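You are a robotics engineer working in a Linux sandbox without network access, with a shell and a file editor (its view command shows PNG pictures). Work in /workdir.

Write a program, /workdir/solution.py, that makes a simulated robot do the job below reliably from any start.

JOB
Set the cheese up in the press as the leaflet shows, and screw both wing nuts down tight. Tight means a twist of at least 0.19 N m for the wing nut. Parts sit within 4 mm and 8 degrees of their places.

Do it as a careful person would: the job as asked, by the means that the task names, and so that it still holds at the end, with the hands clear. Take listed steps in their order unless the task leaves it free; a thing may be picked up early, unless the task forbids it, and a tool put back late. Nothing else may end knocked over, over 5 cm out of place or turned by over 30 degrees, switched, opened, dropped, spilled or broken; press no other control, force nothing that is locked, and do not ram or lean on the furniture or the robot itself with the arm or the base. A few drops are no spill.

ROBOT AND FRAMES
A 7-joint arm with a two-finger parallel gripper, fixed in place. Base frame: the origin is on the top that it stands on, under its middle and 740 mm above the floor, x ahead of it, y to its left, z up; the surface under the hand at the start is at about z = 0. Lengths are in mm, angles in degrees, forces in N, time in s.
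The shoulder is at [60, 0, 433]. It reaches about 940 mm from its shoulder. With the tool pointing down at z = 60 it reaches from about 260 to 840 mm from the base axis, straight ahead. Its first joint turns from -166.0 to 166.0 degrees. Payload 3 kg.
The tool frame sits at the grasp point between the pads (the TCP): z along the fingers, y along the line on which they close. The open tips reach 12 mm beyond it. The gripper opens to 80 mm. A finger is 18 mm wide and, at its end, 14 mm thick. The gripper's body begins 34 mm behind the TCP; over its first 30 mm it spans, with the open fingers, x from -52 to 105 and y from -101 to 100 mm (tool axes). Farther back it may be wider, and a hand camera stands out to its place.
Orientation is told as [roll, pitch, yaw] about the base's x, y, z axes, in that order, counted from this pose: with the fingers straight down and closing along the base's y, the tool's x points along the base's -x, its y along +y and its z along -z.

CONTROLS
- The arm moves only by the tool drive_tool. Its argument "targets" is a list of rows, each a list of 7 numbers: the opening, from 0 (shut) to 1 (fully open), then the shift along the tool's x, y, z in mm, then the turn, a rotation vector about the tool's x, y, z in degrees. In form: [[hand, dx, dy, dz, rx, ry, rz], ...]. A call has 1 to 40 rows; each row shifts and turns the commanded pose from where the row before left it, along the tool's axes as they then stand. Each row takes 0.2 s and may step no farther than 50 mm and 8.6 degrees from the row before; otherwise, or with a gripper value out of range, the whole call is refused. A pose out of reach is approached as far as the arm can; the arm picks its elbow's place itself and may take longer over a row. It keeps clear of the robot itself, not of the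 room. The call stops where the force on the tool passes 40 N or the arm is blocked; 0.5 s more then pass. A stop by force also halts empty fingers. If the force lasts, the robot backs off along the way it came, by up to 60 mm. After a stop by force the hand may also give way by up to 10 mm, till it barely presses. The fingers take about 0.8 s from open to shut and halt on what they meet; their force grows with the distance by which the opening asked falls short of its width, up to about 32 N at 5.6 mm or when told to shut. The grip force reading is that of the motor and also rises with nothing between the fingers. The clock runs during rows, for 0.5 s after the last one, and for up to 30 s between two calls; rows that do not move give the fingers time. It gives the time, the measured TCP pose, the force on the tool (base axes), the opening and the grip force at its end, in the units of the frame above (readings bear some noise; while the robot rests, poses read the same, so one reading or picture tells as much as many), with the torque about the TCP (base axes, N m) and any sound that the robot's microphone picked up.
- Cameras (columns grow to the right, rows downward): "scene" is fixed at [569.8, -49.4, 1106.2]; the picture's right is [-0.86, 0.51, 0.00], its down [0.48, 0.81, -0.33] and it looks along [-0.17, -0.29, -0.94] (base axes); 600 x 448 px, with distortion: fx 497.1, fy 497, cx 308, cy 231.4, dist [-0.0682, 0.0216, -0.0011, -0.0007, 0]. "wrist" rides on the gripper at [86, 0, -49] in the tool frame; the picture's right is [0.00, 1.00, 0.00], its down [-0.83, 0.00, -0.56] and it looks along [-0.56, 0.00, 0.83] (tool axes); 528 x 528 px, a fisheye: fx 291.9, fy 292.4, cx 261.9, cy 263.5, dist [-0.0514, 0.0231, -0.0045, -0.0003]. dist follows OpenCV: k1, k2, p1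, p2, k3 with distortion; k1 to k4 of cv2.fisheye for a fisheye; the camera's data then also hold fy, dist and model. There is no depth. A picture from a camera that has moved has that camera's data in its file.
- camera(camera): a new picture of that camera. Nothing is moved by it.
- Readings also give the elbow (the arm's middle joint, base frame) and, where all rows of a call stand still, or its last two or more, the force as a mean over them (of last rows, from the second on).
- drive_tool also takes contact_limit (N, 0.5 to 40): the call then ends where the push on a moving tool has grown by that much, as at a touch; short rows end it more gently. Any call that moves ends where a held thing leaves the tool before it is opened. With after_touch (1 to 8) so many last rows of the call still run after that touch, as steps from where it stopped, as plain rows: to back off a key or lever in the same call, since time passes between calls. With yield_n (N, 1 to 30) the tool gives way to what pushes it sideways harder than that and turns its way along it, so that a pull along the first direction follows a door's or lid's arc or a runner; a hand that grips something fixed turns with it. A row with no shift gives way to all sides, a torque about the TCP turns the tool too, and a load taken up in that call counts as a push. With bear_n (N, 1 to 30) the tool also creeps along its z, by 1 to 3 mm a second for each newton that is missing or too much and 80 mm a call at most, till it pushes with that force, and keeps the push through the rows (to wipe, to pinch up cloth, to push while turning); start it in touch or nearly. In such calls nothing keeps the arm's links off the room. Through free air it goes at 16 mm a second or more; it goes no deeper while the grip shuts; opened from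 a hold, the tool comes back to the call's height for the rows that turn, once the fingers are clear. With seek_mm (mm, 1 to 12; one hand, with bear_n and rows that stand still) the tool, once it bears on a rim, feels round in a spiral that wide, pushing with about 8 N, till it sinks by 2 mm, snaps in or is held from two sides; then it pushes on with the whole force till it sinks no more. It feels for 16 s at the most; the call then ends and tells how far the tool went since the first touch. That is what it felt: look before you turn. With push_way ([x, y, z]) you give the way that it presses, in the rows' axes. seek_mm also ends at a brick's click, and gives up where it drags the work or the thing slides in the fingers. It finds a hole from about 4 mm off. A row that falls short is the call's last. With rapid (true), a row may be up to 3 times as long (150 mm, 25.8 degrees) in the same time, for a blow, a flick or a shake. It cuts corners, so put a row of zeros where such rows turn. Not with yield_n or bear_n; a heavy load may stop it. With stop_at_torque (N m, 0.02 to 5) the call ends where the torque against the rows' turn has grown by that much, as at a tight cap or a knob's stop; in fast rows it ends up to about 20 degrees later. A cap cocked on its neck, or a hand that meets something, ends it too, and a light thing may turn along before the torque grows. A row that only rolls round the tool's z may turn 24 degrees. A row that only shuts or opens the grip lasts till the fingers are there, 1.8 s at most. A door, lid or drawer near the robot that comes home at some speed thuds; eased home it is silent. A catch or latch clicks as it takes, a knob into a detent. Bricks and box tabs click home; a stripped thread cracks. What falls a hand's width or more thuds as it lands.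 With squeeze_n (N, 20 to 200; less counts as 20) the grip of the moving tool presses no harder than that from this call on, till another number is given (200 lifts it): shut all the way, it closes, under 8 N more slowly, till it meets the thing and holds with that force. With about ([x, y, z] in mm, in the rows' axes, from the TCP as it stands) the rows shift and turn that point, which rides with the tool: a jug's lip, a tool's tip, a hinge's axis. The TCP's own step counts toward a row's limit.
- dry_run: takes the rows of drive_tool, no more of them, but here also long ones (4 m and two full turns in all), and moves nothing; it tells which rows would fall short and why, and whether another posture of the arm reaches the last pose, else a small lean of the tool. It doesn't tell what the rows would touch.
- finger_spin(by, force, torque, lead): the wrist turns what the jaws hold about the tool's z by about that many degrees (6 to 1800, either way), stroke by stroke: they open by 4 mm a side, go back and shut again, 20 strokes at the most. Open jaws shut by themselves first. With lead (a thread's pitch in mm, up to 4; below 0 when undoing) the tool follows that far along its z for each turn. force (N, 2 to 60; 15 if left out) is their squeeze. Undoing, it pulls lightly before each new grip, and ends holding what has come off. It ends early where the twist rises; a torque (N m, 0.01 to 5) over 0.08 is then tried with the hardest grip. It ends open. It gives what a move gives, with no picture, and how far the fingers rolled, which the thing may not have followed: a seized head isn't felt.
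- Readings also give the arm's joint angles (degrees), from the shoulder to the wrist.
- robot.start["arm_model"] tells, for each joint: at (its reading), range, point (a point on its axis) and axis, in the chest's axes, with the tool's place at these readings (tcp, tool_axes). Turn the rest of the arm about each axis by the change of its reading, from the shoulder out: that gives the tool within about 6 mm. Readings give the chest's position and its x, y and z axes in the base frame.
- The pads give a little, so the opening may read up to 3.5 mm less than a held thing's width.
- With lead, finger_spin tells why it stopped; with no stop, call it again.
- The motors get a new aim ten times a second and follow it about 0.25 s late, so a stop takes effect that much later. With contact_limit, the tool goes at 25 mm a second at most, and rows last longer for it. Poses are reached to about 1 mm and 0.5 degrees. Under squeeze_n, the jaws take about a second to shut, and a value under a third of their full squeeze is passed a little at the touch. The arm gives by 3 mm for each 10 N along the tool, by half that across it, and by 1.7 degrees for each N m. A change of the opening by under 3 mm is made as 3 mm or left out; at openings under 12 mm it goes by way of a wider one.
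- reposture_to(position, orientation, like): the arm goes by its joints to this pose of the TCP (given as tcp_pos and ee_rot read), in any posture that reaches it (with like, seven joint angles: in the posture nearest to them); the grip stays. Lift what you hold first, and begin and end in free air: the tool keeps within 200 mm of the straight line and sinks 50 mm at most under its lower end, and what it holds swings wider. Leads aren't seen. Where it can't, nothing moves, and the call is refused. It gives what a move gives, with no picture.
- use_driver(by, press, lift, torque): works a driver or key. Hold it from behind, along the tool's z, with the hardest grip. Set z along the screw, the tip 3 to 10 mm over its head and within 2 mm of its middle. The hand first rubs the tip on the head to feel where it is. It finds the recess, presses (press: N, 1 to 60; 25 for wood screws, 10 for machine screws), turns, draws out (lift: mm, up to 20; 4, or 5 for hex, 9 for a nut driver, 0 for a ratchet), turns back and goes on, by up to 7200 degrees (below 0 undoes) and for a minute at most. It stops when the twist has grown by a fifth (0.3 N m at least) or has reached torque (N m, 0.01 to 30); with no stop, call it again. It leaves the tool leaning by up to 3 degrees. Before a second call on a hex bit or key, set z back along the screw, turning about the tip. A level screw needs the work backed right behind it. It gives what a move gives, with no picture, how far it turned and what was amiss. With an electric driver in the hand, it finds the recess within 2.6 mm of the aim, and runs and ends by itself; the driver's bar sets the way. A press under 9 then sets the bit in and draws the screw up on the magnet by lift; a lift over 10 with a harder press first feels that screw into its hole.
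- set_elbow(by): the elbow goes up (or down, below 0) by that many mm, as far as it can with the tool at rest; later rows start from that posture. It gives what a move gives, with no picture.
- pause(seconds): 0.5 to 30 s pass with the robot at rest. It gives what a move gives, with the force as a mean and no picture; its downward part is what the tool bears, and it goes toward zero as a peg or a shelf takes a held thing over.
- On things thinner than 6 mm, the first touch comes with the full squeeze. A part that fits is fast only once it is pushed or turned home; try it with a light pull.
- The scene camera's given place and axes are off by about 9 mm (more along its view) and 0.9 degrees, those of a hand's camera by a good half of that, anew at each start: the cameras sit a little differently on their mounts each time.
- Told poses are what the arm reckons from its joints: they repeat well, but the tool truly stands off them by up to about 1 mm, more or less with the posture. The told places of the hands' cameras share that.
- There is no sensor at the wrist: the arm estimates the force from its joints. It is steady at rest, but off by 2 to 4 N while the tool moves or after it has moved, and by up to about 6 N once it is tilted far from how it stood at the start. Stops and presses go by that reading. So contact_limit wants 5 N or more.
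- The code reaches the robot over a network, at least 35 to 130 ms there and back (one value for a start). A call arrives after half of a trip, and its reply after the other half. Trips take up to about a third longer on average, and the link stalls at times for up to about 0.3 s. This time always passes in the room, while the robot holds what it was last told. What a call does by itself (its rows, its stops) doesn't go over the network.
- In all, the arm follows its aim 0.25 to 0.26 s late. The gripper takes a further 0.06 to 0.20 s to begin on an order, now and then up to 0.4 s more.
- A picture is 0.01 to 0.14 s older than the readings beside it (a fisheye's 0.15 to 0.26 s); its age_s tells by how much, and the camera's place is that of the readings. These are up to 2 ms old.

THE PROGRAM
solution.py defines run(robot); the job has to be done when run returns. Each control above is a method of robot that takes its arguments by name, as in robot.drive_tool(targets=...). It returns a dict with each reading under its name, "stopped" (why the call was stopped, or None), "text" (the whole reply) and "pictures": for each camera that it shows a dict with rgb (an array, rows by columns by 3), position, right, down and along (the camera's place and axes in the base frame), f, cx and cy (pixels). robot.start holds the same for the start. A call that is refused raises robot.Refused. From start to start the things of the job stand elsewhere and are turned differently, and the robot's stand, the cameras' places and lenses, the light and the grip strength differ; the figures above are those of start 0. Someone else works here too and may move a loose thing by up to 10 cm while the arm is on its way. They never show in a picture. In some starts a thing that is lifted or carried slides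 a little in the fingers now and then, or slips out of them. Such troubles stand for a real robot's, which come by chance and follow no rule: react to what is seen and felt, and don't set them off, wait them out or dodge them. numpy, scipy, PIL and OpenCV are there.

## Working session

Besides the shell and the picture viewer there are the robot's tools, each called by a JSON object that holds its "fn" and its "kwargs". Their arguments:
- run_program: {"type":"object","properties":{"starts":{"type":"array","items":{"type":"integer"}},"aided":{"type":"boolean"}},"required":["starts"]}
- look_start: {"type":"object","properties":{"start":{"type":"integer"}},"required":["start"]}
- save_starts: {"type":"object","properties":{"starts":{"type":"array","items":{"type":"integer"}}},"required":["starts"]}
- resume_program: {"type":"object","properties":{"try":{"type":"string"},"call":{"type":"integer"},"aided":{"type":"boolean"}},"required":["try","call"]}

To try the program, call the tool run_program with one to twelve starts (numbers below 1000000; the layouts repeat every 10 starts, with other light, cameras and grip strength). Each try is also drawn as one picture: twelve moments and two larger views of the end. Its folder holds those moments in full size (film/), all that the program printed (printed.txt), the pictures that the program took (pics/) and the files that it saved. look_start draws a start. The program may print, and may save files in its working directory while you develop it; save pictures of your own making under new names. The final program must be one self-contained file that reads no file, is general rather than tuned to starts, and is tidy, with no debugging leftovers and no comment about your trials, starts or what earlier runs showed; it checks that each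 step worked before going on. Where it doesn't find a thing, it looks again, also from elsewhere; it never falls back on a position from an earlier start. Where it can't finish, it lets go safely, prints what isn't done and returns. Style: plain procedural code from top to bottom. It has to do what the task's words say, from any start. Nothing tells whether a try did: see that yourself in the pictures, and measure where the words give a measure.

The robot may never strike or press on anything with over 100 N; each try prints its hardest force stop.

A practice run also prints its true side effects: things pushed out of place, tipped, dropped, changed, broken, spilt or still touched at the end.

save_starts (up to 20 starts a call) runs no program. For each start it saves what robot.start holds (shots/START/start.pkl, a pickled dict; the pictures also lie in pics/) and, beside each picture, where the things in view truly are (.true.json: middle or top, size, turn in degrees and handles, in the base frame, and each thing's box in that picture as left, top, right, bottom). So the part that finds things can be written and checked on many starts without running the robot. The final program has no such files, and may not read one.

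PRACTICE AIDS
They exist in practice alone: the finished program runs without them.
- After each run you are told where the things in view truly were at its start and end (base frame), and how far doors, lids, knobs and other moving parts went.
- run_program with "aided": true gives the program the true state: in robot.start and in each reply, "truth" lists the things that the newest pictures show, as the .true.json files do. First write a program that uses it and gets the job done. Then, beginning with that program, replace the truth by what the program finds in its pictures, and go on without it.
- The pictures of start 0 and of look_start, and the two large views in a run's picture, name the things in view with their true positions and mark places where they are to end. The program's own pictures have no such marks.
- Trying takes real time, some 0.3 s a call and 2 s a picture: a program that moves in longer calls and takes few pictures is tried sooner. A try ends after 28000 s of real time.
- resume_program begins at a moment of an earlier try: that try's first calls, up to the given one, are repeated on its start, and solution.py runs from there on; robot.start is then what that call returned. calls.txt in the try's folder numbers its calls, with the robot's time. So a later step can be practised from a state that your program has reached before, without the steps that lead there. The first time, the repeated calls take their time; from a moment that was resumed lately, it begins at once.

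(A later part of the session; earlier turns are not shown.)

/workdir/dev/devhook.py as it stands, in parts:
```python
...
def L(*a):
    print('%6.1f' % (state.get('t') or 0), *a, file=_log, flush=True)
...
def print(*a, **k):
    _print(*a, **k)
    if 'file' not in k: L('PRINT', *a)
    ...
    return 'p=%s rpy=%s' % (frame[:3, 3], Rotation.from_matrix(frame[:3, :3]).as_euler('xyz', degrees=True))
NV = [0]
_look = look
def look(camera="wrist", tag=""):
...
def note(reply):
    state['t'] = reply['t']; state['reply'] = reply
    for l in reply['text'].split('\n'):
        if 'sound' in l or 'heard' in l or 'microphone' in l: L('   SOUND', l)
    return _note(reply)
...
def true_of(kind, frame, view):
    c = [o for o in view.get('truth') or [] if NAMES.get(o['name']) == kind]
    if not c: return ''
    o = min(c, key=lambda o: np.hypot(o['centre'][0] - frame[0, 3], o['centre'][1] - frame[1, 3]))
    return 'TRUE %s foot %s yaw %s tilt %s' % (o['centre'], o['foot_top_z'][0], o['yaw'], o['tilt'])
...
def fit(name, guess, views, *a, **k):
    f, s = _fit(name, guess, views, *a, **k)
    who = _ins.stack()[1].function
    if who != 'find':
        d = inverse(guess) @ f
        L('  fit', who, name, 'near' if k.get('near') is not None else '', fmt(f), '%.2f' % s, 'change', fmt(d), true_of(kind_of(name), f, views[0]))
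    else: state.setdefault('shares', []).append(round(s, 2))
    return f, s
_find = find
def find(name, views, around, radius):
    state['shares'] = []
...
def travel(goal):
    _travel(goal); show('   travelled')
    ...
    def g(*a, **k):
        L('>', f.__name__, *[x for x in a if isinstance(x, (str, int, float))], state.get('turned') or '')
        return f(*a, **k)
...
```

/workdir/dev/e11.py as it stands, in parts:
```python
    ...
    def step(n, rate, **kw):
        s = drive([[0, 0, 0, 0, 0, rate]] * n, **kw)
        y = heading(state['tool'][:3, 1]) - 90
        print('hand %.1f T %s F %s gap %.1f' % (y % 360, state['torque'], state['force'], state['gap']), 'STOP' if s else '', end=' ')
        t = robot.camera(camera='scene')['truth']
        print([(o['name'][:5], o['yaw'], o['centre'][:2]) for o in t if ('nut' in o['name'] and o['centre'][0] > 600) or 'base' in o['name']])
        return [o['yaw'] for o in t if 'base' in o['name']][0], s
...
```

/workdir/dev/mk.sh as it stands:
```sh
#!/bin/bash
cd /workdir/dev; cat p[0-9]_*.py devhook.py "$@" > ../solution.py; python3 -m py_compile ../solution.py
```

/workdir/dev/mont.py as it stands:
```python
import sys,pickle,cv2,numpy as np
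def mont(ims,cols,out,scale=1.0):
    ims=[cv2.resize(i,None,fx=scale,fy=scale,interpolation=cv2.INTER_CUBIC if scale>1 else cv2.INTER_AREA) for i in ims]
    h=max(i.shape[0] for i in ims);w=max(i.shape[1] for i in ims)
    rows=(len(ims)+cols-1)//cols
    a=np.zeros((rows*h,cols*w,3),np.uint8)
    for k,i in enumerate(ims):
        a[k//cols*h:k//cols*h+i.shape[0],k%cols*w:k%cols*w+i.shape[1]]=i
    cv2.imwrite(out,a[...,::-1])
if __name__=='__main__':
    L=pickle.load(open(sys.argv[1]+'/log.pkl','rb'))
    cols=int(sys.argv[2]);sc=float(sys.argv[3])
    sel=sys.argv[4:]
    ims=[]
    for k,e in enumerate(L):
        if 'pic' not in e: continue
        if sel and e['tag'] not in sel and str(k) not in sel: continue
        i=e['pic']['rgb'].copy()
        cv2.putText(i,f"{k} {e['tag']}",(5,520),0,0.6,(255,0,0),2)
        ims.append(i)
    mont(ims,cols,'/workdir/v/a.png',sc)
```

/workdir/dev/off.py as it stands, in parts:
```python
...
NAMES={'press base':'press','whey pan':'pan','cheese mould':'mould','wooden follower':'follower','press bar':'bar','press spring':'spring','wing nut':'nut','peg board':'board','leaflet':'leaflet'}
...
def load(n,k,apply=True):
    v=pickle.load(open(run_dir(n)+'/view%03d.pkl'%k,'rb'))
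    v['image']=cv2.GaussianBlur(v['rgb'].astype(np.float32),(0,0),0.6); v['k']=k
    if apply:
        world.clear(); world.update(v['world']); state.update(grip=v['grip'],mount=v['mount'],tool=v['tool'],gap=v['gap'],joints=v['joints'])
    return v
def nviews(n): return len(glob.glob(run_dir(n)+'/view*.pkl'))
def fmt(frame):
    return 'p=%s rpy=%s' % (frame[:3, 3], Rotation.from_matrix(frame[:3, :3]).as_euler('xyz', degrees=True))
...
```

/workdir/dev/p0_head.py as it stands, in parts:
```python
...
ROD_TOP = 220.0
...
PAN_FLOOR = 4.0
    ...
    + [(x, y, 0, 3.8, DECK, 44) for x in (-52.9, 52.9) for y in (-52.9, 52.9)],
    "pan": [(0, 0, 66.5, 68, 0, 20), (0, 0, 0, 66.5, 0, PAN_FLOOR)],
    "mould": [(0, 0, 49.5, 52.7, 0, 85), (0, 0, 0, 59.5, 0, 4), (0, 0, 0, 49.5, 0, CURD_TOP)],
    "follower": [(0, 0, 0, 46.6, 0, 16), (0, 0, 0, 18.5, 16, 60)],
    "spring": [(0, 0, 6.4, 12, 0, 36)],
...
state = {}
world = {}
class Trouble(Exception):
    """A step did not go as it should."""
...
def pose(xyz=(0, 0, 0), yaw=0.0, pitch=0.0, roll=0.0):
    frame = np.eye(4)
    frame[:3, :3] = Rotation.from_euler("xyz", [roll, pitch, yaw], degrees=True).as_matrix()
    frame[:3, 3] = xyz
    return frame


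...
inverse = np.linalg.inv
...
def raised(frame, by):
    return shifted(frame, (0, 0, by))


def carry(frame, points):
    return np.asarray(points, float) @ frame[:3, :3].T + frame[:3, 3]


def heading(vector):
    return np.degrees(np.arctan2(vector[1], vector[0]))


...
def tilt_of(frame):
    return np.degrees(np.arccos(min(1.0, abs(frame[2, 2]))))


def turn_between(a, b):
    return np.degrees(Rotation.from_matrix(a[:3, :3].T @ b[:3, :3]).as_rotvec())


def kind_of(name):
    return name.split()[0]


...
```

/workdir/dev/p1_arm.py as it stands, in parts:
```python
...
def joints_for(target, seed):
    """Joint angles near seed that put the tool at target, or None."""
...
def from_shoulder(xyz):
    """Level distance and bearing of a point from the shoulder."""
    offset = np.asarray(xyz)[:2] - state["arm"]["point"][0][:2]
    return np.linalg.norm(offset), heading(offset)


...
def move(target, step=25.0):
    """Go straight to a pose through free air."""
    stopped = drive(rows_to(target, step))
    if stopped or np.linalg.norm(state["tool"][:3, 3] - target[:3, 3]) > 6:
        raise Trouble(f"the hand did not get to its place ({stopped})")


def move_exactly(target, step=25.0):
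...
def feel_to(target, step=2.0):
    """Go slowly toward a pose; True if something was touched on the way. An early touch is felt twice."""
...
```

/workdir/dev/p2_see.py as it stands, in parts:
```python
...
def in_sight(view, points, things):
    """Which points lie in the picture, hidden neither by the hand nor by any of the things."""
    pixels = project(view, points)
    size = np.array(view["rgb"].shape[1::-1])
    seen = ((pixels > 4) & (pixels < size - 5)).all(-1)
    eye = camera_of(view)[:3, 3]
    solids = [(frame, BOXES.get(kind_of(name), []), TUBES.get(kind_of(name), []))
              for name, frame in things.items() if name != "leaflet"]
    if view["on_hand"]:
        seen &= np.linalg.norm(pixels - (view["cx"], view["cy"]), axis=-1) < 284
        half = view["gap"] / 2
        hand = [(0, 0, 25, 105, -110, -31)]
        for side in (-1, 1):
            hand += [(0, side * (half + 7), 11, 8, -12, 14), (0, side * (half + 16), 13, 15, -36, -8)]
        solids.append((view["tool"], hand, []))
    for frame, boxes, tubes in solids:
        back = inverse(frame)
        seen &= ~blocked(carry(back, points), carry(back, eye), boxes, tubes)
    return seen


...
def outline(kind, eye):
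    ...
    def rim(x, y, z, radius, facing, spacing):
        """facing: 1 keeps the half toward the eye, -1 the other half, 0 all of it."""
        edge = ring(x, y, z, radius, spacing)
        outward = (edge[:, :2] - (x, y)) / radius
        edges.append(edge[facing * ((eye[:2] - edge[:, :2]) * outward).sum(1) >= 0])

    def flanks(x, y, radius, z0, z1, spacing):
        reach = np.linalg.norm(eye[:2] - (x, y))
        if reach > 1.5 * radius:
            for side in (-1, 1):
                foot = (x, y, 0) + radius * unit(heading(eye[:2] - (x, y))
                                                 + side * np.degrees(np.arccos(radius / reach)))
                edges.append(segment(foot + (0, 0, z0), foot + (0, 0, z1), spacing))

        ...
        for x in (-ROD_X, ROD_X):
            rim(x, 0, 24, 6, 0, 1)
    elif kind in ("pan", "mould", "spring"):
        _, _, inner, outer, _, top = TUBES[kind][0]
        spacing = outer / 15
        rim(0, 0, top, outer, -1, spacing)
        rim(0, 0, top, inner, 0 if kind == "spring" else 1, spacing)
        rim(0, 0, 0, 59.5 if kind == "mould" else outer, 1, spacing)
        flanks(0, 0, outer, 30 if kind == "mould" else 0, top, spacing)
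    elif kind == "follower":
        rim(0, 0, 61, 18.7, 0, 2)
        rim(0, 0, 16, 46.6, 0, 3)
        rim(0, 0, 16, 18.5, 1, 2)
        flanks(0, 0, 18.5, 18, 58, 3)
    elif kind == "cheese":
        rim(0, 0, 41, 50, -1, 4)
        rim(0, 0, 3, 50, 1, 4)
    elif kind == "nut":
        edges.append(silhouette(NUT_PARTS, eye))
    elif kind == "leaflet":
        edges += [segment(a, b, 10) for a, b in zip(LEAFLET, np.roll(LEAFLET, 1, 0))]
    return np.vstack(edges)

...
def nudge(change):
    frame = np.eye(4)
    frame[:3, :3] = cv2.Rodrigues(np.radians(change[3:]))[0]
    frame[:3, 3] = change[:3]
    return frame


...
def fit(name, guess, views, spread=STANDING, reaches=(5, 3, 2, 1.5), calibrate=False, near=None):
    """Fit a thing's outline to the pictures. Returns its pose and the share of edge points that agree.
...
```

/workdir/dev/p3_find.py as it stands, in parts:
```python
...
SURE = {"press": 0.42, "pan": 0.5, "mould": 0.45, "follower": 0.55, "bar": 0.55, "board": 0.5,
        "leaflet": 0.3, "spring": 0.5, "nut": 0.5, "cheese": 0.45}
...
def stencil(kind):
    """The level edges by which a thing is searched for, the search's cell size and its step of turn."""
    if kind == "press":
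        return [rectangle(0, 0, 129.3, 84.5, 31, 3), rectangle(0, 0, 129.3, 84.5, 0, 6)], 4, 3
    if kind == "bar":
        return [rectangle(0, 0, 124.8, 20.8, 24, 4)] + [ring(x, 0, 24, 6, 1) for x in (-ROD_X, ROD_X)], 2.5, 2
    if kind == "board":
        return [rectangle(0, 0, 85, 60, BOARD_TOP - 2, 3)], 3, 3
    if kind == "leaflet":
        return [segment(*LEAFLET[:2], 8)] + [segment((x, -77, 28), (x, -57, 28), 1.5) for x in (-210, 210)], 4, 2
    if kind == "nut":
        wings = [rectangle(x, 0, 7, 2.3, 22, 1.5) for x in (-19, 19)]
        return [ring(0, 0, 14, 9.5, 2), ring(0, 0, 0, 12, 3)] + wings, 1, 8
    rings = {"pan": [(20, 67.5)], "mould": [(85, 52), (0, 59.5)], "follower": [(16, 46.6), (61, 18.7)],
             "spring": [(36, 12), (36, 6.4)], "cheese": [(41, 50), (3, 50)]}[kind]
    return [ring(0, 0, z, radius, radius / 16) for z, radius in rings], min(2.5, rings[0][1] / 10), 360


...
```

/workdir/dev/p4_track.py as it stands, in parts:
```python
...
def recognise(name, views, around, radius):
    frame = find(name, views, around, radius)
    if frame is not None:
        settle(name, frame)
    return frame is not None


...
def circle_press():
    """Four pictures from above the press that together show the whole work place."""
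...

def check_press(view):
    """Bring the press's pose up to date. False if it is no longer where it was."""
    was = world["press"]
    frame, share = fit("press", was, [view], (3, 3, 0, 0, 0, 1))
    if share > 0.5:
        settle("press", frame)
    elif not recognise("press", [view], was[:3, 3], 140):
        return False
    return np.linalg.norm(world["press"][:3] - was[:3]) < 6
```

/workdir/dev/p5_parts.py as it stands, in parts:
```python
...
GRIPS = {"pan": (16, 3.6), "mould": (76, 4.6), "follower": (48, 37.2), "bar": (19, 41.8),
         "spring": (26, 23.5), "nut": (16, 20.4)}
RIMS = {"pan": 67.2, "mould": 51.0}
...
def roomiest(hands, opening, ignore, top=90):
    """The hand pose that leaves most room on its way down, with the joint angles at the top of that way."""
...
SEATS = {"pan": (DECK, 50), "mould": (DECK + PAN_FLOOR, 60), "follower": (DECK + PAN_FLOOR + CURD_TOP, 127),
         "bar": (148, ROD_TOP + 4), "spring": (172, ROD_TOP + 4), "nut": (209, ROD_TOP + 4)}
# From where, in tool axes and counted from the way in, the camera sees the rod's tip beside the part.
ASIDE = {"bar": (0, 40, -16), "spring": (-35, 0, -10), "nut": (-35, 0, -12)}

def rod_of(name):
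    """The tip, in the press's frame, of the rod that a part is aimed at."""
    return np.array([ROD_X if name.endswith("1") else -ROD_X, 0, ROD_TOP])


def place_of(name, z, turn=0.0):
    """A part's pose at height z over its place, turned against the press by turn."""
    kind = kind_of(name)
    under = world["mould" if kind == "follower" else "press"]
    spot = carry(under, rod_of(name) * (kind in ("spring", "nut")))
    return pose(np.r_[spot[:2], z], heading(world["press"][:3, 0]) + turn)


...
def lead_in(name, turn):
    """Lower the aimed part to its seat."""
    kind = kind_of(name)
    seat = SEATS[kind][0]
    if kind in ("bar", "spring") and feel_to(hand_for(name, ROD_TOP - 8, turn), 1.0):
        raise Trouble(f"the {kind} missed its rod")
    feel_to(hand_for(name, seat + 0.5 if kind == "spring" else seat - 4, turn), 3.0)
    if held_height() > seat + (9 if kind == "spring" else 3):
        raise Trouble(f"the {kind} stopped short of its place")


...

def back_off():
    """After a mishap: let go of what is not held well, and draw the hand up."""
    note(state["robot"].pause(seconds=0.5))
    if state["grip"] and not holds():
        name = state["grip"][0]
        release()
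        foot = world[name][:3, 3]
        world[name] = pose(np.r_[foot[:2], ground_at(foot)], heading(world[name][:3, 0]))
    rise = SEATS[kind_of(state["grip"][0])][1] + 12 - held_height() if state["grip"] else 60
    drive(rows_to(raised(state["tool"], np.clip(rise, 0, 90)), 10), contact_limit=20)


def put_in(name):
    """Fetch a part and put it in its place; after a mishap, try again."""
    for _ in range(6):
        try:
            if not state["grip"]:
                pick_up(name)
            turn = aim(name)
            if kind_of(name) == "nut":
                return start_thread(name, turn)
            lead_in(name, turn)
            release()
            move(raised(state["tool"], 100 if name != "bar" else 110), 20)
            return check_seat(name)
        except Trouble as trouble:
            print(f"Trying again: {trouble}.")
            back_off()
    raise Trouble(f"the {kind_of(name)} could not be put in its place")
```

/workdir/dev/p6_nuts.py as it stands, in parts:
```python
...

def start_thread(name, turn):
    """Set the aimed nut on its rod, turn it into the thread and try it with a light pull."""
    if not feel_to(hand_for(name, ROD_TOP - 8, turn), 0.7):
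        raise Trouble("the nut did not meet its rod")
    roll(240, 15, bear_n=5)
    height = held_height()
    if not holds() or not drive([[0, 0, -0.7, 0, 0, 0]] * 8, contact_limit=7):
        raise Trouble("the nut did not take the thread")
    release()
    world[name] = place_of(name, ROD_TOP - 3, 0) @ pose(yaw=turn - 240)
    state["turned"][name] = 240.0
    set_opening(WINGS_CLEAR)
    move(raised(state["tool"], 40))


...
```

View /workdir/v/a.png

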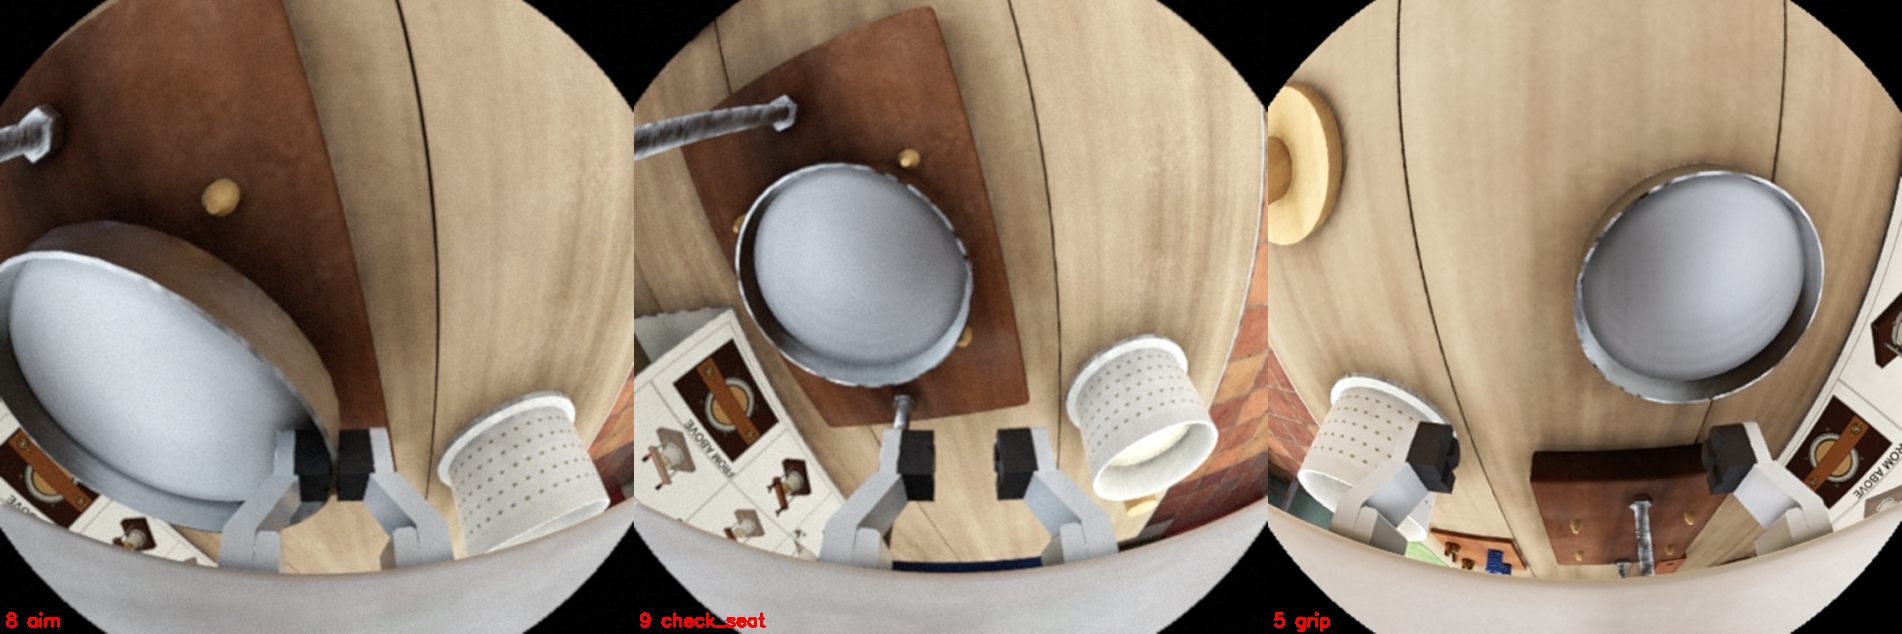

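```bash
cd /workdir/dev; python3 - <<'E'
import re
s=open('p0_head.py').read()
s=s.replace('"pan": [(0, 0, 66.5, 68, 0, 20), (0, 0, 0, 66.5, 0, PAN_FLOOR)]','"pan": [(0, 0, 66.6, 68.3, 0.5, 20), (0, 0, 0, 66.6, 0.5, PAN_FLOOR)]')
s=s.replace('"follower": [(0, 0, 0, 46.6, 0, 16), (0, 0, 0, 18.5, 16, 60)]','"follower": [(0, 0, 0, 47, 0.5, 13.6), (0, 0, 0, 18.8, 13.6, 60)]')
open('p0_head.py','w').write(s)
s=open('p2_see.py').read()
s=s.replace('''        flanks(0, 0, outer, 30 if kind == "mould" else 0, top, spacing)
''','''        flanks(0, 0, outer, 30 if kind == "mould" else 0, top, spacing)
        if kind == "pan":
            rim(0, 0, 4.2, 64.8, -1, spacing)
''')
s=s.replace('''        rim(0, 0, 61, 18.7, 0, 2)
        rim(0, 0, 16, 46.6, 0, 3)
        rim(0, 0, 16, 18.5, 1, 2)
        flanks(0, 0, 18.5, 18, 58, 3)
''','''        rim(0, 0, 60, 18.8, 0, 2)
        rim(0, 0, 13.6, 47, 0, 3)
        rim(0, 0, 1, 47, 1, 3)
        flanks(0, 0, 18.8, 18, 58, 3)
''')
s=s.replace("hand += [(0, side * (half + 7), 11, 8, -12, 14), (0, side * (half + 16), 13, 15, -36, -8)]","hand += [(0, side * (half + 8), 10, 7.5, -12, 13), (0, side * (half + 17), 13, 14, -36, -8)]")
s=s.rstrip()+'''


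def fit_near(name, guess, view, spread, pivot=None):
    """The best of several fits, begun to all sides of the guess as seen from a pivot."""
    pivot = guess if pivot is None else pivot
    starts = [np.zeros(6)] + [side * 0.8 * step for step in np.diag(spread) if step.max() > 2 for side in (-1, 1)]
    fits = [fit(name, pivot @ nudge(start) @ inverse(pivot) @ guess, [view], spread, reaches)
            for start in starts for reaches in ((3, 2, 1.5), (10, 6, 4, 2.5, 1.5))]
    return max(fits, key=lambda found: found[1] - 0.004 * np.linalg.norm(turn_between(guess, found[0])))


'''
open('p2_see.py','w').write(s)
s=open('p3_find.py').read()
s=s.replace('"follower": [(16, 46.6), (61, 18.7)]','"follower": [(13.6, 47), (60, 18.8)]')
open('p3_find.py','w').write(s)
E
cat > t12.py <<'E'
from off import *
def true_pose(v,kind,near):
    c=[o for o in v['truth'] or [] if NAMES.get(o['name'])==kind]
    return min(c,key=lambda o:np.hypot(*(np.array(o['centre'][:2])-near[:2,3]))) if c else None
MID={'pan':10,'mould':42.5,'follower':30,'bar':12,'spring':18,'nut':13.5}
SP={'pan':(5,5,4,4,4,0),'mould':(5,5,4,4,4,0),'follower':(4,1,4,0,6,0),'bar':(4,1,4,0,6,1),'spring':(3,1,4,0,6,0),'nut':(3,1,4,0,6,2)}
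if __name__=='__main__':
  for d in sorted(glob.glob('/workdir/runs/%s_*'%sys.argv[1])):
    for k in range(nviews(d)):
        v=load(d,k)
        if v['tag']!='aim' or (len(sys.argv)>2 and kind_of(state['grip'][0]) not in sys.argv[2:]): continue
        n,o=state['grip']; g=v['tool']@o; t=time.time()
        f,s=fit_near(n,g,v,SP[kind_of(n)],pose(v['tool'][:3,3],heading(g[:3,0])))
        T=true_pose(v,kind_of(n),f); c=carry(f,[0,0,MID[kind_of(n)]])
        print(d[-7:],k,n,'%.2f'%s,'chg',fmt(inverse(g)@f),'err',(c-T['centre'])@g[:3,:3],'tilt %.1f'%tilt_of(f),T['tilt'],'%.1fs'%(time.time()-t))
E
python3 t12.py 019
```

```text
start10 8 pan 0.70 chg p=[-1.32  3.84 -5.09] rpy=[ 3.62 -0.48 -0.02] err [-0.04  0.45 -0.14] tilt 3.9 4 1.4s
start10 11 mould 0.82 chg p=[0.3  1.81 0.02] rpy=[ 0.65 -0.17  0.01] err [-0.56  1.74  0.82] tilt 0.7 1 1.1s
start10 17 follower 0.78 chg p=[1.5  0.99 0.75] rpy=[-0.   -1.26  0.  ] err [0.23 0.43 0.15] tilt 1.3 0 0.7s
start10 20 bar 0.71 chg p=[-0.91  0.97 -2.87] rpy=[-0.    2.62 -0.12] err [-0.86  0.56  0.85] tilt 2.4 3 0.7s
start10 24 spring 1 0.66 chg p=[0.48 0.83 0.13] rpy=[ 0.   -0.25 -0.  ] err [1.21 0.91 0.73] tilt 0.2 0 0.8s
start12 6 pan 0.65 chg p=[ 1.86 -1.82 -3.43] rpy=[-3.24 -0.04  0.1 ] err [0.87 0.1  0.44] tilt 3.3 3 1.3s
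start12 7 pan 0.64 chg p=[ 1.69 -2.17 -3.2 ] rpy=[-3.31 -0.03  0.1 ] err [ 0.84 -0.42  0.47] tilt 3.4 3 1.4s
start12 8 pan 0.71 chg p=[ 3.2  -1.17 -4.56] rpy=[-2.7  -0.19  0.  ] err [ 1.87  0.78 -1.03] tilt 2.4 3 1.5s
start12 9 pan 0.66 chg p=[ 1.89 -2.47 -3.48] rpy=[-3.24 -0.14  0.  ] err [ 1.02 -0.81  0.09] tilt 3.3 3 1.4s
start12 10 pan 0.66 chg p=[ 1.6  -2.53 -3.69] rpy=[-3.34 -0.07  0.  ] err [ 0.41 -0.7   0.68] tilt 3.4 3 1.4s
start12 11 pan 0.67 chg p=[ 2.61 -1.01 -4.48] rpy=[-3.   -0.35  0.01] err [ 1.38  0.66 -0.51] tilt 3.1 3 1.5s
start17 6 pan 0.74 chg p=[ 5.05  1.19 -3.49] rpy=[-2.29 -0.53  0.01] err [ 3.01  2.41 -0.39] tilt 2.2 3 1.4s
start17 9 mould 0.80 chg p=[-1.68  1.67  1.48] rpy=[ 0.2  -0.49 -0.  ] err [-0.58  0.45  1.15] tilt 0.7 0 1.2s
start17 13 follower 0.73 chg p=[ 0.88 -0.38  0.98] rpy=[ 0.   -0.71 -0.  ] err [-0.52  0.19  0.57] tilt 0.8 0 0.8s
start17 16 bar 0.79 chg p=[ 0.49 -0.99  1.43] rpy=[0.   0.15 0.03] err [-0.62 -1.07  1.6 ] tilt 0.2 0 0.8s
start17 17 bar 0.79 chg p=[ 1.07 -0.37  4.1 ] rpy=[ 0.01 -6.59 -0.2 ] err [-1.01 -1.21  1.45] tilt 6.8 7 0.9s
start17 21 spring 1 0.72 chg p=[-0.48 -0.78  1.39] rpy=[-0.    0.04 -0.  ] err [-0.17 -1.17  1.09] tilt 0.1 0 0.7s
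start17 24 spring 2 0.72 chg p=[-1.05 -0.45  0.92] rpy=[-0.    0.58 -0.  ] err [-0.81  0.27  1.22] tilt 0.9 1 0.8s
start17 25 spring 2 0.79 chg p=[-0.43 -0.19 -0.55] rpy=[0.   8.32 0.02] err [-0.25 -0.83  1.44] tilt 8.5 8 0.8s
start17 26 spring 2 0.75 chg p=[-0.89 -0.02 -0.5 ] rpy=[0.   8.12 0.  ] err [-0.33 -0.4   0.67] tilt 7.9 7 0.7s
start17 27 spring 2 0.76 chg p=[-0.7   0.2  -0.36] rpy=[0.   8.16 0.03] err [-0.86 -0.37  0.73] tilt 8.3 8 0.8s
start17 28 spring 2 0.75 chg p=[-0.92 -0.19 -0.56] rpy=[-0.    8.11 -0.  ] err [-0.79 -0.42  0.89] tilt 7.9 7 0.7s
start17 29 spring 2 0.74 chg p=[-0.43  0.06 -0.27] rpy=[0.   8.08 0.02] err [-0.76  0.15  1.64] tilt 7.9 7 0.8s
```

```bash
cd /workdir/dev; python3 - <<'E'
s=open('p2_see.py').read()
s=s.replace('''        rim(0, 0, 13.6, 47, 0, 3)
        rim(0, 0, 1, 47, 1, 3)''','''        rim(0, 0, 14, 47, 0, 3)
        rim(0, 0, 1, 47, 1, 3)''')
open('p2_see.py','w').write(s)
s=open('p0_head.py').read()
s=s.replace('"follower": [(0, 0, 0, 47, 0.5, 13.6), (0, 0, 0, 18.8, 13.6, 60)]','"follower": [(0, 0, 0, 47, 0.5, 14), (0, 0, 0, 18.8, 14, 60)]')
open('p0_head.py','w').write(s)
s=open('p3_find.py').read()
s=s.replace('[(13.6, 47), (60, 18.8)]','[(14, 47), (60, 18.8)]')
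open('p3_find.py','w').write(s)

s=open('p4_track.py').read()
i=s.index('def check_press')
s=s[:i]+'''def check_press(view):
    """The press's pose as this picture shows it. If it has been moved, it is noted and measured anew."""
    was = world["press"]
    frame, share = fit("press", was, [view], (3, 3, 0, 0, 0, 1))
    if share > 0.45 and np.linalg.norm((frame - was) * (100, 0, 0, 1)) < 4:
        return frame
    views = circle_press()
    if not recognise("press", views, was[:3, 3], 300):
        raise Trouble("the press is not seen")
    raise Trouble("the press had to be measured anew")


'''
open('p4_track.py','w').write(s)

s=open('p5_parts.py').read()
s=s.replace('ASIDE = {"bar": (0, 40, -16), "spring": (-35, 0, -10), "nut": (-35, 0, -12)}','ASIDE = {"bar": (-45, 0, -16), "spring": (-65, 0, -10), "nut": (-65, 0, -12)}')
i=s.index('def place_of'); j=s.index('def back_off')
s=s[:i]+'''def place_of(name, press, z=0.0, turn=0.0):
    """A part's pose at height z over its place in the press, turned against the press by turn."""
    return press @ pose(rod_of(name) * (kind_of(name) in ("spring", "nut"), 0, 0) + (0, 0, z), turn)


def hand_for(place, z):
    return raised(place, z) @ inverse(state["grip"][1])


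def held_height():
    return (state["tool"] @ state["grip"][1])[2, 3]


def check_grip(view):
    """Measure how the part lies in the hand."""
    name, offset = state["grip"]
    guess = view["tool"] @ offset
    frame, share = fit_near(name, guess, view, (5, 5, 4, 4, 4, 0) if name in RIMS else (4, 1, 4, 0, 6, 1),
                            pose(view["tool"][:3, 3], heading(guess[:3, 0])))
    if share < 0.4:
        raise Trouble(f"the {kind_of(name)} is not seen in the hand as it should be")
    state["grip"] = (name, inverse(view["tool"]) @ frame)


def aim(name):
    """Bring the held part exactly above its way in. Returns the pose on the table right under it."""
    kind, press = kind_of(name), world["press"]
    seat, entry = SEATS[kind]
    if kind == "nut":
        turns = [from_shoulder(place_of(name, press)[:3, 3])[1] + 165 - heading(press[:3, 0])]
    else:
        turns = [0] if kind == "bar" else range(0, 360, 15)
    hands = [hand_for(place_of(name, press, turn=turn), seat) for turn in turns]
    choice = roomiest(hands, GRIPS[kind][1] + 16, [], entry - seat + 30)
    if not choice:
        raise Trouble(f"the hand has no room to put the {kind} in")
    turn = next(turn for turn, hand in zip(turns, hands) if hand is choice[0])
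    spot = raised(choice[0], entry - seat) @ pose(ASIDE.get(kind, (0, 0, -12)))
    if np.linalg.norm(state["tool"][:3] - spot[:3]) > 90 or np.linalg.norm(turn_between(state["tool"], spot)) > 20:
        travel(joints_for(raised(spot, 15), choice[1]))
    move(spot)
    view = look()
    check_grip(view)
    check_press(view)
    if kind in ASIDE:
        frame, share = fit("press", press, [view], (2, 2, 0, 0, 0, 0), near=rod_of(name))
        press = frame if share > 0.5 else press
    place = place_of(name, press, turn=turn)
    if kind == "follower":
        place[:2, 3] = (place[:2, 3] + world["mould"][:2, 3]) / 2
    move(hand_for(place, entry + 8))
    move_exactly(hand_for(place, entry))
    return place


def lead_in(name, place):
    """Lower the aimed part to its seat."""
    kind = kind_of(name)
    seat = SEATS[kind][0]
    if kind in ("bar", "spring") and feel_to(hand_for(place, ROD_TOP - 8), 1.0):
        raise Trouble(f"the {kind} missed its rod")
    feel_to(hand_for(place, seat + 0.5 if kind == "spring" else seat - 4), 3.0)
    if held_height() > seat + (9 if kind == "spring" else 3):
        raise Trouble(f"the {kind} stopped short of its place")


def check_seat(name):
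    """Look whether a part that has been let go sits in its place."""
    kind = kind_of(name)
    view = look()
    press = check_press(view)
    place = place_of(name, press, SEATS[kind][0])
    frame, share = fit_near(name, pose(place[:3, 3], heading(world[name][:3, 0])), view,
                            (3, 3, 5, 0, 0, 0) if kind == "spring" else (5, 5, 3, 2, 2, 1))
    off = frame[:3, 3] - place[:3, 3]
    world[name] = frame
    if share < SURE[kind] or np.linalg.norm(off[:2]) > 3.5 or abs(off[2]) > 9 or tilt_of(frame) > 7:
        raise Trouble(f"the {kind} does not sit in its place")
    world[name] = world["press"] @ inverse(press) @ pose(np.r_[frame[:2, 3], place[2, 3]], heading(frame[:3, 0]))


'''+s[j:]
s=s.replace('''            turn = aim(name)
            if kind_of(name) == "nut":
                return start_thread(name, turn)
            lead_in(name, turn)''','''            place = aim(name)
            if kind_of(name) == "nut":
                return start_thread(name, place)
            lead_in(name, place)''')
open('p5_parts.py','w').write(s)

s=open('p6_nuts.py').read()
s=s.replace('def start_thread(name, turn):','def start_thread(name, place):').replace('hand_for(name, ROD_TOP - 8, turn)','hand_for(place, ROD_TOP - 8)')
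s=s.replace('    height = held_height()\n','').replace('world[name] = place_of(name, ROD_TOP - 3, 0) @ pose(yaw=turn - 240)','world[name] = place @ pose((0, 0, ROD_TOP - 3), -240)')
open('p6_nuts.py','w').write(s)

s=open('devhook.py').read()
s=s.replace("    if who != 'find':","    if who not in ('find', 'fit_near', '<listcomp>'):")
s=s.replace("_find = find\n","""_fit_near = fit_near
def fit_near(name, guess, view, *a, **k):
    f, s = _fit_near(name, guess, view, *a, **k)
    L('  fit_near', _ins.stack()[1].function, name, fmt(f), '%.2f' % s, 'change', fmt(inverse(guess) @ f), true_of(kind_of(name), f, view))
    return f, s
_find = find
""")
s=s.replace("    state['t'] = reply['t']; state['reply'] = reply\n","    state['t'] = reply['t']; state['reply'] = reply\n    if reply['t'] > LIMIT[0]: raise SystemExit('time limit')\n")
s=s.replace("NV = [0]\n","NV = [0]; LIMIT = [950]\n")
open('devhook.py','w').write(s)
E
python3 t12.py 019 follower; ./mk.sh empty.py
```

```text
start10 17 follower 0.76 chg p=[1.18 1.04 0.65] rpy=[-0.    0.53 -0.01] err [0.85 0.48 0.05] tilt 0.5 0 0.8s
start17 13 follower 0.74 chg p=[ 0.82 -0.36  1.  ] rpy=[ 0.  -0.8 -0. ] err [-0.62  0.21  0.59] tilt 0.9 0 0.7s
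```

{"fn": "run_program", "kwargs": {"starts": [21,22,23,24,25,26], "aided": true}}

```text
start 21: the program crashed; ended at 582 s after 356 calls; force stops 0; side effects: none; picture: runs/020_start21/film.png
truly, at the start (base frame, mm): press base middle [353.0, -415.0, 110.0], turned 137.0 degrees; whey pan middle [513.0, -597.0, 10.0], turned 135.0 degrees; cheese mould middle [574.0, -359.0, 43.0], turned 140.0 degrees; wooden follower middle [700.0, -544.0, 30.0], turned 156.0 degrees; press bar middle [95.0, -241.0, 12.0], turned 144.0 degrees; press spring middle [304.0, -162.0, 28.0], turned 149.0 degrees; press spring middle [235.0, -121.0, 28.0], turned 149.0 degrees; wing nut middle [342.0, -109.0, 24.0], turned 149.0 degrees; wing nut middle [264.0, -63.0, 24.0], turned 149.0 degrees; leaflet middle [338.0, -716.0, 133.0], turned 129.0 degrees; peg board middle [285.0, -116.0, 10.0], turned 149.0 degrees
truly, at the end (base frame, mm): press base middle [352.0, -415.0, 110.0], turned 137.0 degrees; whey pan middle [352.0, -412.0, 42.0], turned 138.0 degrees; cheese mould middle [353.0, -415.0, 78.0], turned 97.0 degrees; wooden follower middle [353.0, -416.0, 118.0], turned -110.0 degrees; press bar middle [354.0, -415.0, 160.0], turned -43.0 degrees; press spring middle [278.0, -346.0, 190.0], turned 1.0 degrees; press spring middle [426.0, -482.0, 190.0], turned -74.0 degrees; wing nut middle [426.0, -482.0, 231.0], turned -128.0 degrees; wing nut middle [279.0, -347.0, 223.0], turned 107.0 degrees; peg board middle [285.0, -116.0, 10.0], turned 149.0 degrees; leaflet middle [338.0, -716.0, 133.0], turned 129.0 degrees
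Trying again: the arm was stopped on its way (the held thing left the tool; the commanded pose is now the measured one).
Trying again: the bar stopped short of its place.
Traceback (most recent call last):
  File "solution.py", line 1310, in run
    sight_nut(name)
    ~~~~~~~~~^^^^^^
  File "solution.py", line 1396, in g
    return f(*a, **k)
  File "solution.py", line 1235, in sight_nut
    raise Trouble("a nut is not seen on its rod")
<run_path>.Trouble: a nut is not seen on its rod

start 22: the program crashed; ended at 529 s after 324 calls; force stops 0; side effects: none; picture: runs/020_start22/film.png
truly, at the start (base frame, mm): press base middle [547.0, -70.0, 110.0], turned 170.0 degrees; whey pan middle [787.0, -68.0, 10.0], turned 180.0 degrees; cheese mould middle [709.0, 156.0, 43.0], turned 174.0 degrees; wooden follower middle [905.0, 133.0, 30.0], turned -159.0 degrees; press bar middle [224.0, -162.0, 12.0], turned 169.0 degrees; press spring middle [330.0, 64.0, 28.0], turned -163.0 degrees; press spring middle [253.0, 41.0, 28.0], turned -163.0 degrees; wing nut middle [316.0, 128.0, 24.0], turned -163.0 degrees; wing nut middle [229.0, 102.0, 24.0], turned -163.0 degrees
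truly, at the end (base frame, mm): press base middle [546.0, -70.0, 110.0], turned 170.0 degrees; whey pan middle [546.0, -70.0, 42.0], turned -176.0 degrees; cheese mould middle [547.0, -70.0, 78.0], turned 178.0 degrees; wooden follower middle [547.0, -70.0, 118.0], turned -139.0 degrees; press bar middle [547.0, -70.0, 160.0], turned -10.0 degrees; press spring middle [447.0, -54.0, 190.0], turned -158.0 degrees; press spring middle [645.0, -88.0, 190.0], turned 70.0 degrees; wing nut middle [448.0, -53.0, 223.0], turned 157.0 degrees; wing nut middle [645.0, -87.0, 231.0], turned -83.0 degrees; peg board middle [283.0, 82.0, 10.0], turned -163.0 degrees
Traceback (most recent call last):
  File "solution.py", line 1310, in run
    sight_nut(name)
    ~~~~~~~~~^^^^^^
  File "solution.py", line 1396, in g
    return f(*a, **k)
  File "solution.py", line 1235, in sight_nut
    raise Trouble("a nut is not seen on its rod")
<run_path>.Trouble: a nut is not seen on its rod

start 23: the program crashed; ended at 510 s after 315 calls; force stops 0; side effects: none; picture: runs/020_start23/film.png
truly, at the start (base frame, mm): press base middle [431.0, -332.0, 110.0], turned 131.0 degrees; whey pan middle [568.0, -568.0, 10.0], turned 154.0 degrees; cheese mould middle [666.0, -304.0, 43.0], turned 132.0 degrees; wooden follower middle [739.0, -449.0, 30.0], turned 139.0 degrees; press bar middle [172.0, -186.0, 12.0], turned 108.0 degrees; press spring middle [340.0, -95.0, 28.0], turned 146.0 degrees; press spring middle [274.0, -50.0, 28.0], turned 146.0 degrees; wing nut middle [380.0, -44.0, 24.0], turned 146.0 degrees; wing nut middle [306.0, 7.0, 24.0], turned 146.0 degrees; peg board middle [324.0, -47.0, 10.0], turned 146.0 degrees
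truly, at the end (base frame, mm): press base middle [431.0, -332.0, 110.0], turned 131.0 degrees; whey pan middle [433.0, -332.0, 42.0], turned 149.0 degrees; cheese mould middle [431.0, -332.0, 78.0], turned 144.0 degrees; wooden follower middle [432.0, -333.0, 118.0], turned -180.0 degrees; press bar middle [431.0, -333.0, 160.0], turned -49.0 degrees; press spring middle [366.0, -257.0, 190.0], turned 82.0 degrees; press spring middle [495.0, -407.0, 190.0], turned -25.0 degrees; wing nut middle [365.0, -257.0, 223.0], turned -55.0 degrees; wing nut middle [497.0, -407.0, 231.0], turned 62.0 degrees; peg board middle [324.0, -47.0, 10.0], turned 146.0 degrees
Traceback (most recent call last):
  File "solution.py", line 1310, in run
    sight_nut(name)
    ~~~~~~~~~^^^^^^
  File "solution.py", line 1396, in g
    return f(*a, **k)
  File "solution.py", line 1235, in sight_nut
    raise Trouble("a nut is not seen on its rod")
<run_path>.Trouble: a nut is not seen on its rod

start 24: the program crashed; ended at 572 s after 341 calls; force stops 0; side effects: none; picture: runs/020_start24/film.png
truly, at the start (base frame, mm): press base middle [347.0, -440.0, 110.0], turned 126.0 degrees; whey pan middle [524.0, -646.0, 10.0], turned 122.0 degrees; cheese mould middle [594.0, -377.0, 43.0], turned 127.0 degrees; wooden follower middle [700.0, -557.0, 30.0], turned 119.0 degrees; press bar middle [90.0, -274.0, 12.0], turned 145.0 degrees; press spring middle [285.0, -176.0, 28.0], turned 153.0 degrees; press spring middle [214.0, -139.0, 28.0], turned 153.0 degrees; wing nut middle [319.0, -120.0, 24.0], turned 153.0 degrees; wing nut middle [239.0, -79.0, 24.0], turned 153.0 degrees; peg board middle [263.0, -131.0, 10.0], turned 153.0 degrees
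truly, at the end (base frame, mm): press base middle [347.0, -440.0, 110.0], turned 126.0 degrees; whey pan middle [349.0, -438.0, 42.0], turned 69.0 degrees; cheese mould middle [348.0, -441.0, 78.0], turned 117.0 degrees; wooden follower middle [348.0, -440.0, 118.0], turned 36.0 degrees; press bar middle [348.0, -440.0, 160.0], turned -54.0 degrees; press spring middle [289.0, -361.0, 190.0], turned 9.0 degrees; press spring middle [407.0, -520.0, 190.0], turned -81.0 degrees; wing nut middle [288.0, -359.0, 223.0], turned 107.0 degrees; wing nut middle [407.0, -520.0, 231.0], turned -130.0 degrees; peg board middle [263.0, -131.0, 10.0], turned 153.0 degrees
Trying again: the fingers did not close on the mould.
Traceback (most recent call last):
  File "solution.py", line 1310, in run
    sight_nut(name)
    ~~~~~~~~~^^^^^^
  File "solution.py", line 1396, in g
    return f(*a, **k)
  File "solution.py", line 1235, in sight_nut
    raise Trouble("a nut is not seen on its rod")
<run_path>.Trouble: a nut is not seen on its rod

start 25: the program crashed; ended at 542 s after 322 calls; force stops 0; side effects: none; picture: runs/020_start25/film.png
truly, at the start (base frame, mm): press base middle [563.0, -152.0, 110.0], turned -178.0 degrees; whey pan middle [784.0, -169.0, 10.0], turned 177.0 degrees; cheese mould middle [670.0, 44.0, 43.0], turned -177.0 degrees; wooden follower middle [876.0, 12.0, 30.0], turned 170.0 degrees; press bar middle [219.0, -184.0, 12.0], turned -175.0 degrees; press spring middle [359.0, -9.0, 28.0], turned -165.0 degrees; press spring middle [282.0, -30.0, 28.0], turned -165.0 degrees; wing nut middle [347.0, 55.0, 24.0], turned -165.0 degrees; wing nut middle [260.0, 32.0, 24.0], turned -165.0 degrees; small farm cheese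 middle [150.0, -460.0, 22.0], turned 180.0 degrees; small farm cheese middle [20.0, -430.0, 22.0], turned 180.0 degrees; peg board middle [313.0, 10.0, 10.0], turned -165.0 degrees
truly, at the end (base frame, mm): press base middle [563.0, -152.0, 110.0], turned -178.0 degrees; whey pan middle [564.0, -151.0, 42.0], turned -169.0 degrees; cheese mould middle [562.0, -154.0, 78.0], turned -176.0 degrees; wooden follower middle [563.0, -154.0, 118.0], turned -142.0 degrees; press bar middle [564.0, -152.0, 160.0], turned 2.0 degrees; press spring middle [464.0, -156.0, 190.0], turned -164.0 degrees; press spring middle [663.0, -148.0, 190.0], turned 1.0 degrees; wing nut middle [463.0, -156.0, 223.0], turned 144.0 degrees; wing nut middle [663.0, -148.0, 231.0], turned -89.0 degrees; peg board middle [313.0, 10.0, 10.0], turned -165.0 degrees
Traceback (most recent call last):
  File "solution.py", line 1310, in run
    sight_nut(name)
    ~~~~~~~~~^^^^^^
  File "solution.py", line 1396, in g
    return f(*a, **k)
  File "solution.py", line 1235, in sight_nut
    raise Trouble("a nut is not seen on its rod")
<run_path>.Trouble: a nut is not seen on its rod

start 26: the program crashed; ended at 557 s after 343 calls; force stops 0; side effects: none; picture: runs/020_start26/film.png
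truly, at the start (base frame, mm): press base middle [547.0, -128.0, 110.0], turned -174.0 degrees; whey pan middle [817.0, -141.0, 10.0], turned -145.0 degrees; cheese mould middle [665.0, 85.0, 43.0], turned -151.0 degrees; wooden follower middle [850.0, 38.0, 30.0], turned 161.0 degrees; press bar middle [216.0, -175.0, 12.0], turned 162.0 degrees; press spring middle [366.0, 69.0, 28.0], turned -176.0 degrees; press spring middle [287.0, 63.0, 28.0], turned -176.0 degrees; wing nut middle [367.0, 134.0, 24.0], turned -176.0 degrees; wing nut middle [277.0, 127.0, 24.0], turned -176.0 degrees; peg board middle [324.0, 96.0, 10.0], turned -176.0 degrees
truly, at the end (base frame, mm): press base middle [546.0, -128.0, 110.0], turned -174.0 degrees; whey pan middle [545.0, -126.0, 42.0], turned -149.0 degrees; cheese mould middle [546.0, -127.0, 78.0], turned 170.0 degrees; wooden follower middle [546.0, -128.0, 118.0], turned 68.0 degrees; press bar middle [546.0, -127.0, 160.0], turned 6.0 degrees; press spring middle [446.0, -137.0, 190.0], turned 145.0 degrees; press spring middle [645.0, -118.0, 190.0], turned 55.0 degrees; wing nut middle [446.0, -138.0, 223.0], turned -35.0 degrees; wing nut middle [645.0, -118.0, 231.0], turned -87.0 degrees; peg board middle [324.0, 96.0, 10.0], turned -176.0 degrees; leaflet middle [719.0, -402.0, 133.0], turned 180.0 degrees
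Trying again: the arm was stopped on its way (the held thing left the tool; the commanded pose is now the measured one).
Trying again: the arm was stopped on its way (the held thing left the tool; the commanded pose is now the measured one).
Traceback (most recent call last):
  File "solution.py", line 1310, in run
    sight_nut(name)
    ~~~~~~~~~^^^^^^
  File "solution.py", line 1396, in g
    return f(*a, **k)
  File "solution.py", line 1235, in sight_nut
    raise Trouble("a nut is not seen on its rod")
<run_path>.Trouble: a nut is not seen on its rod
```

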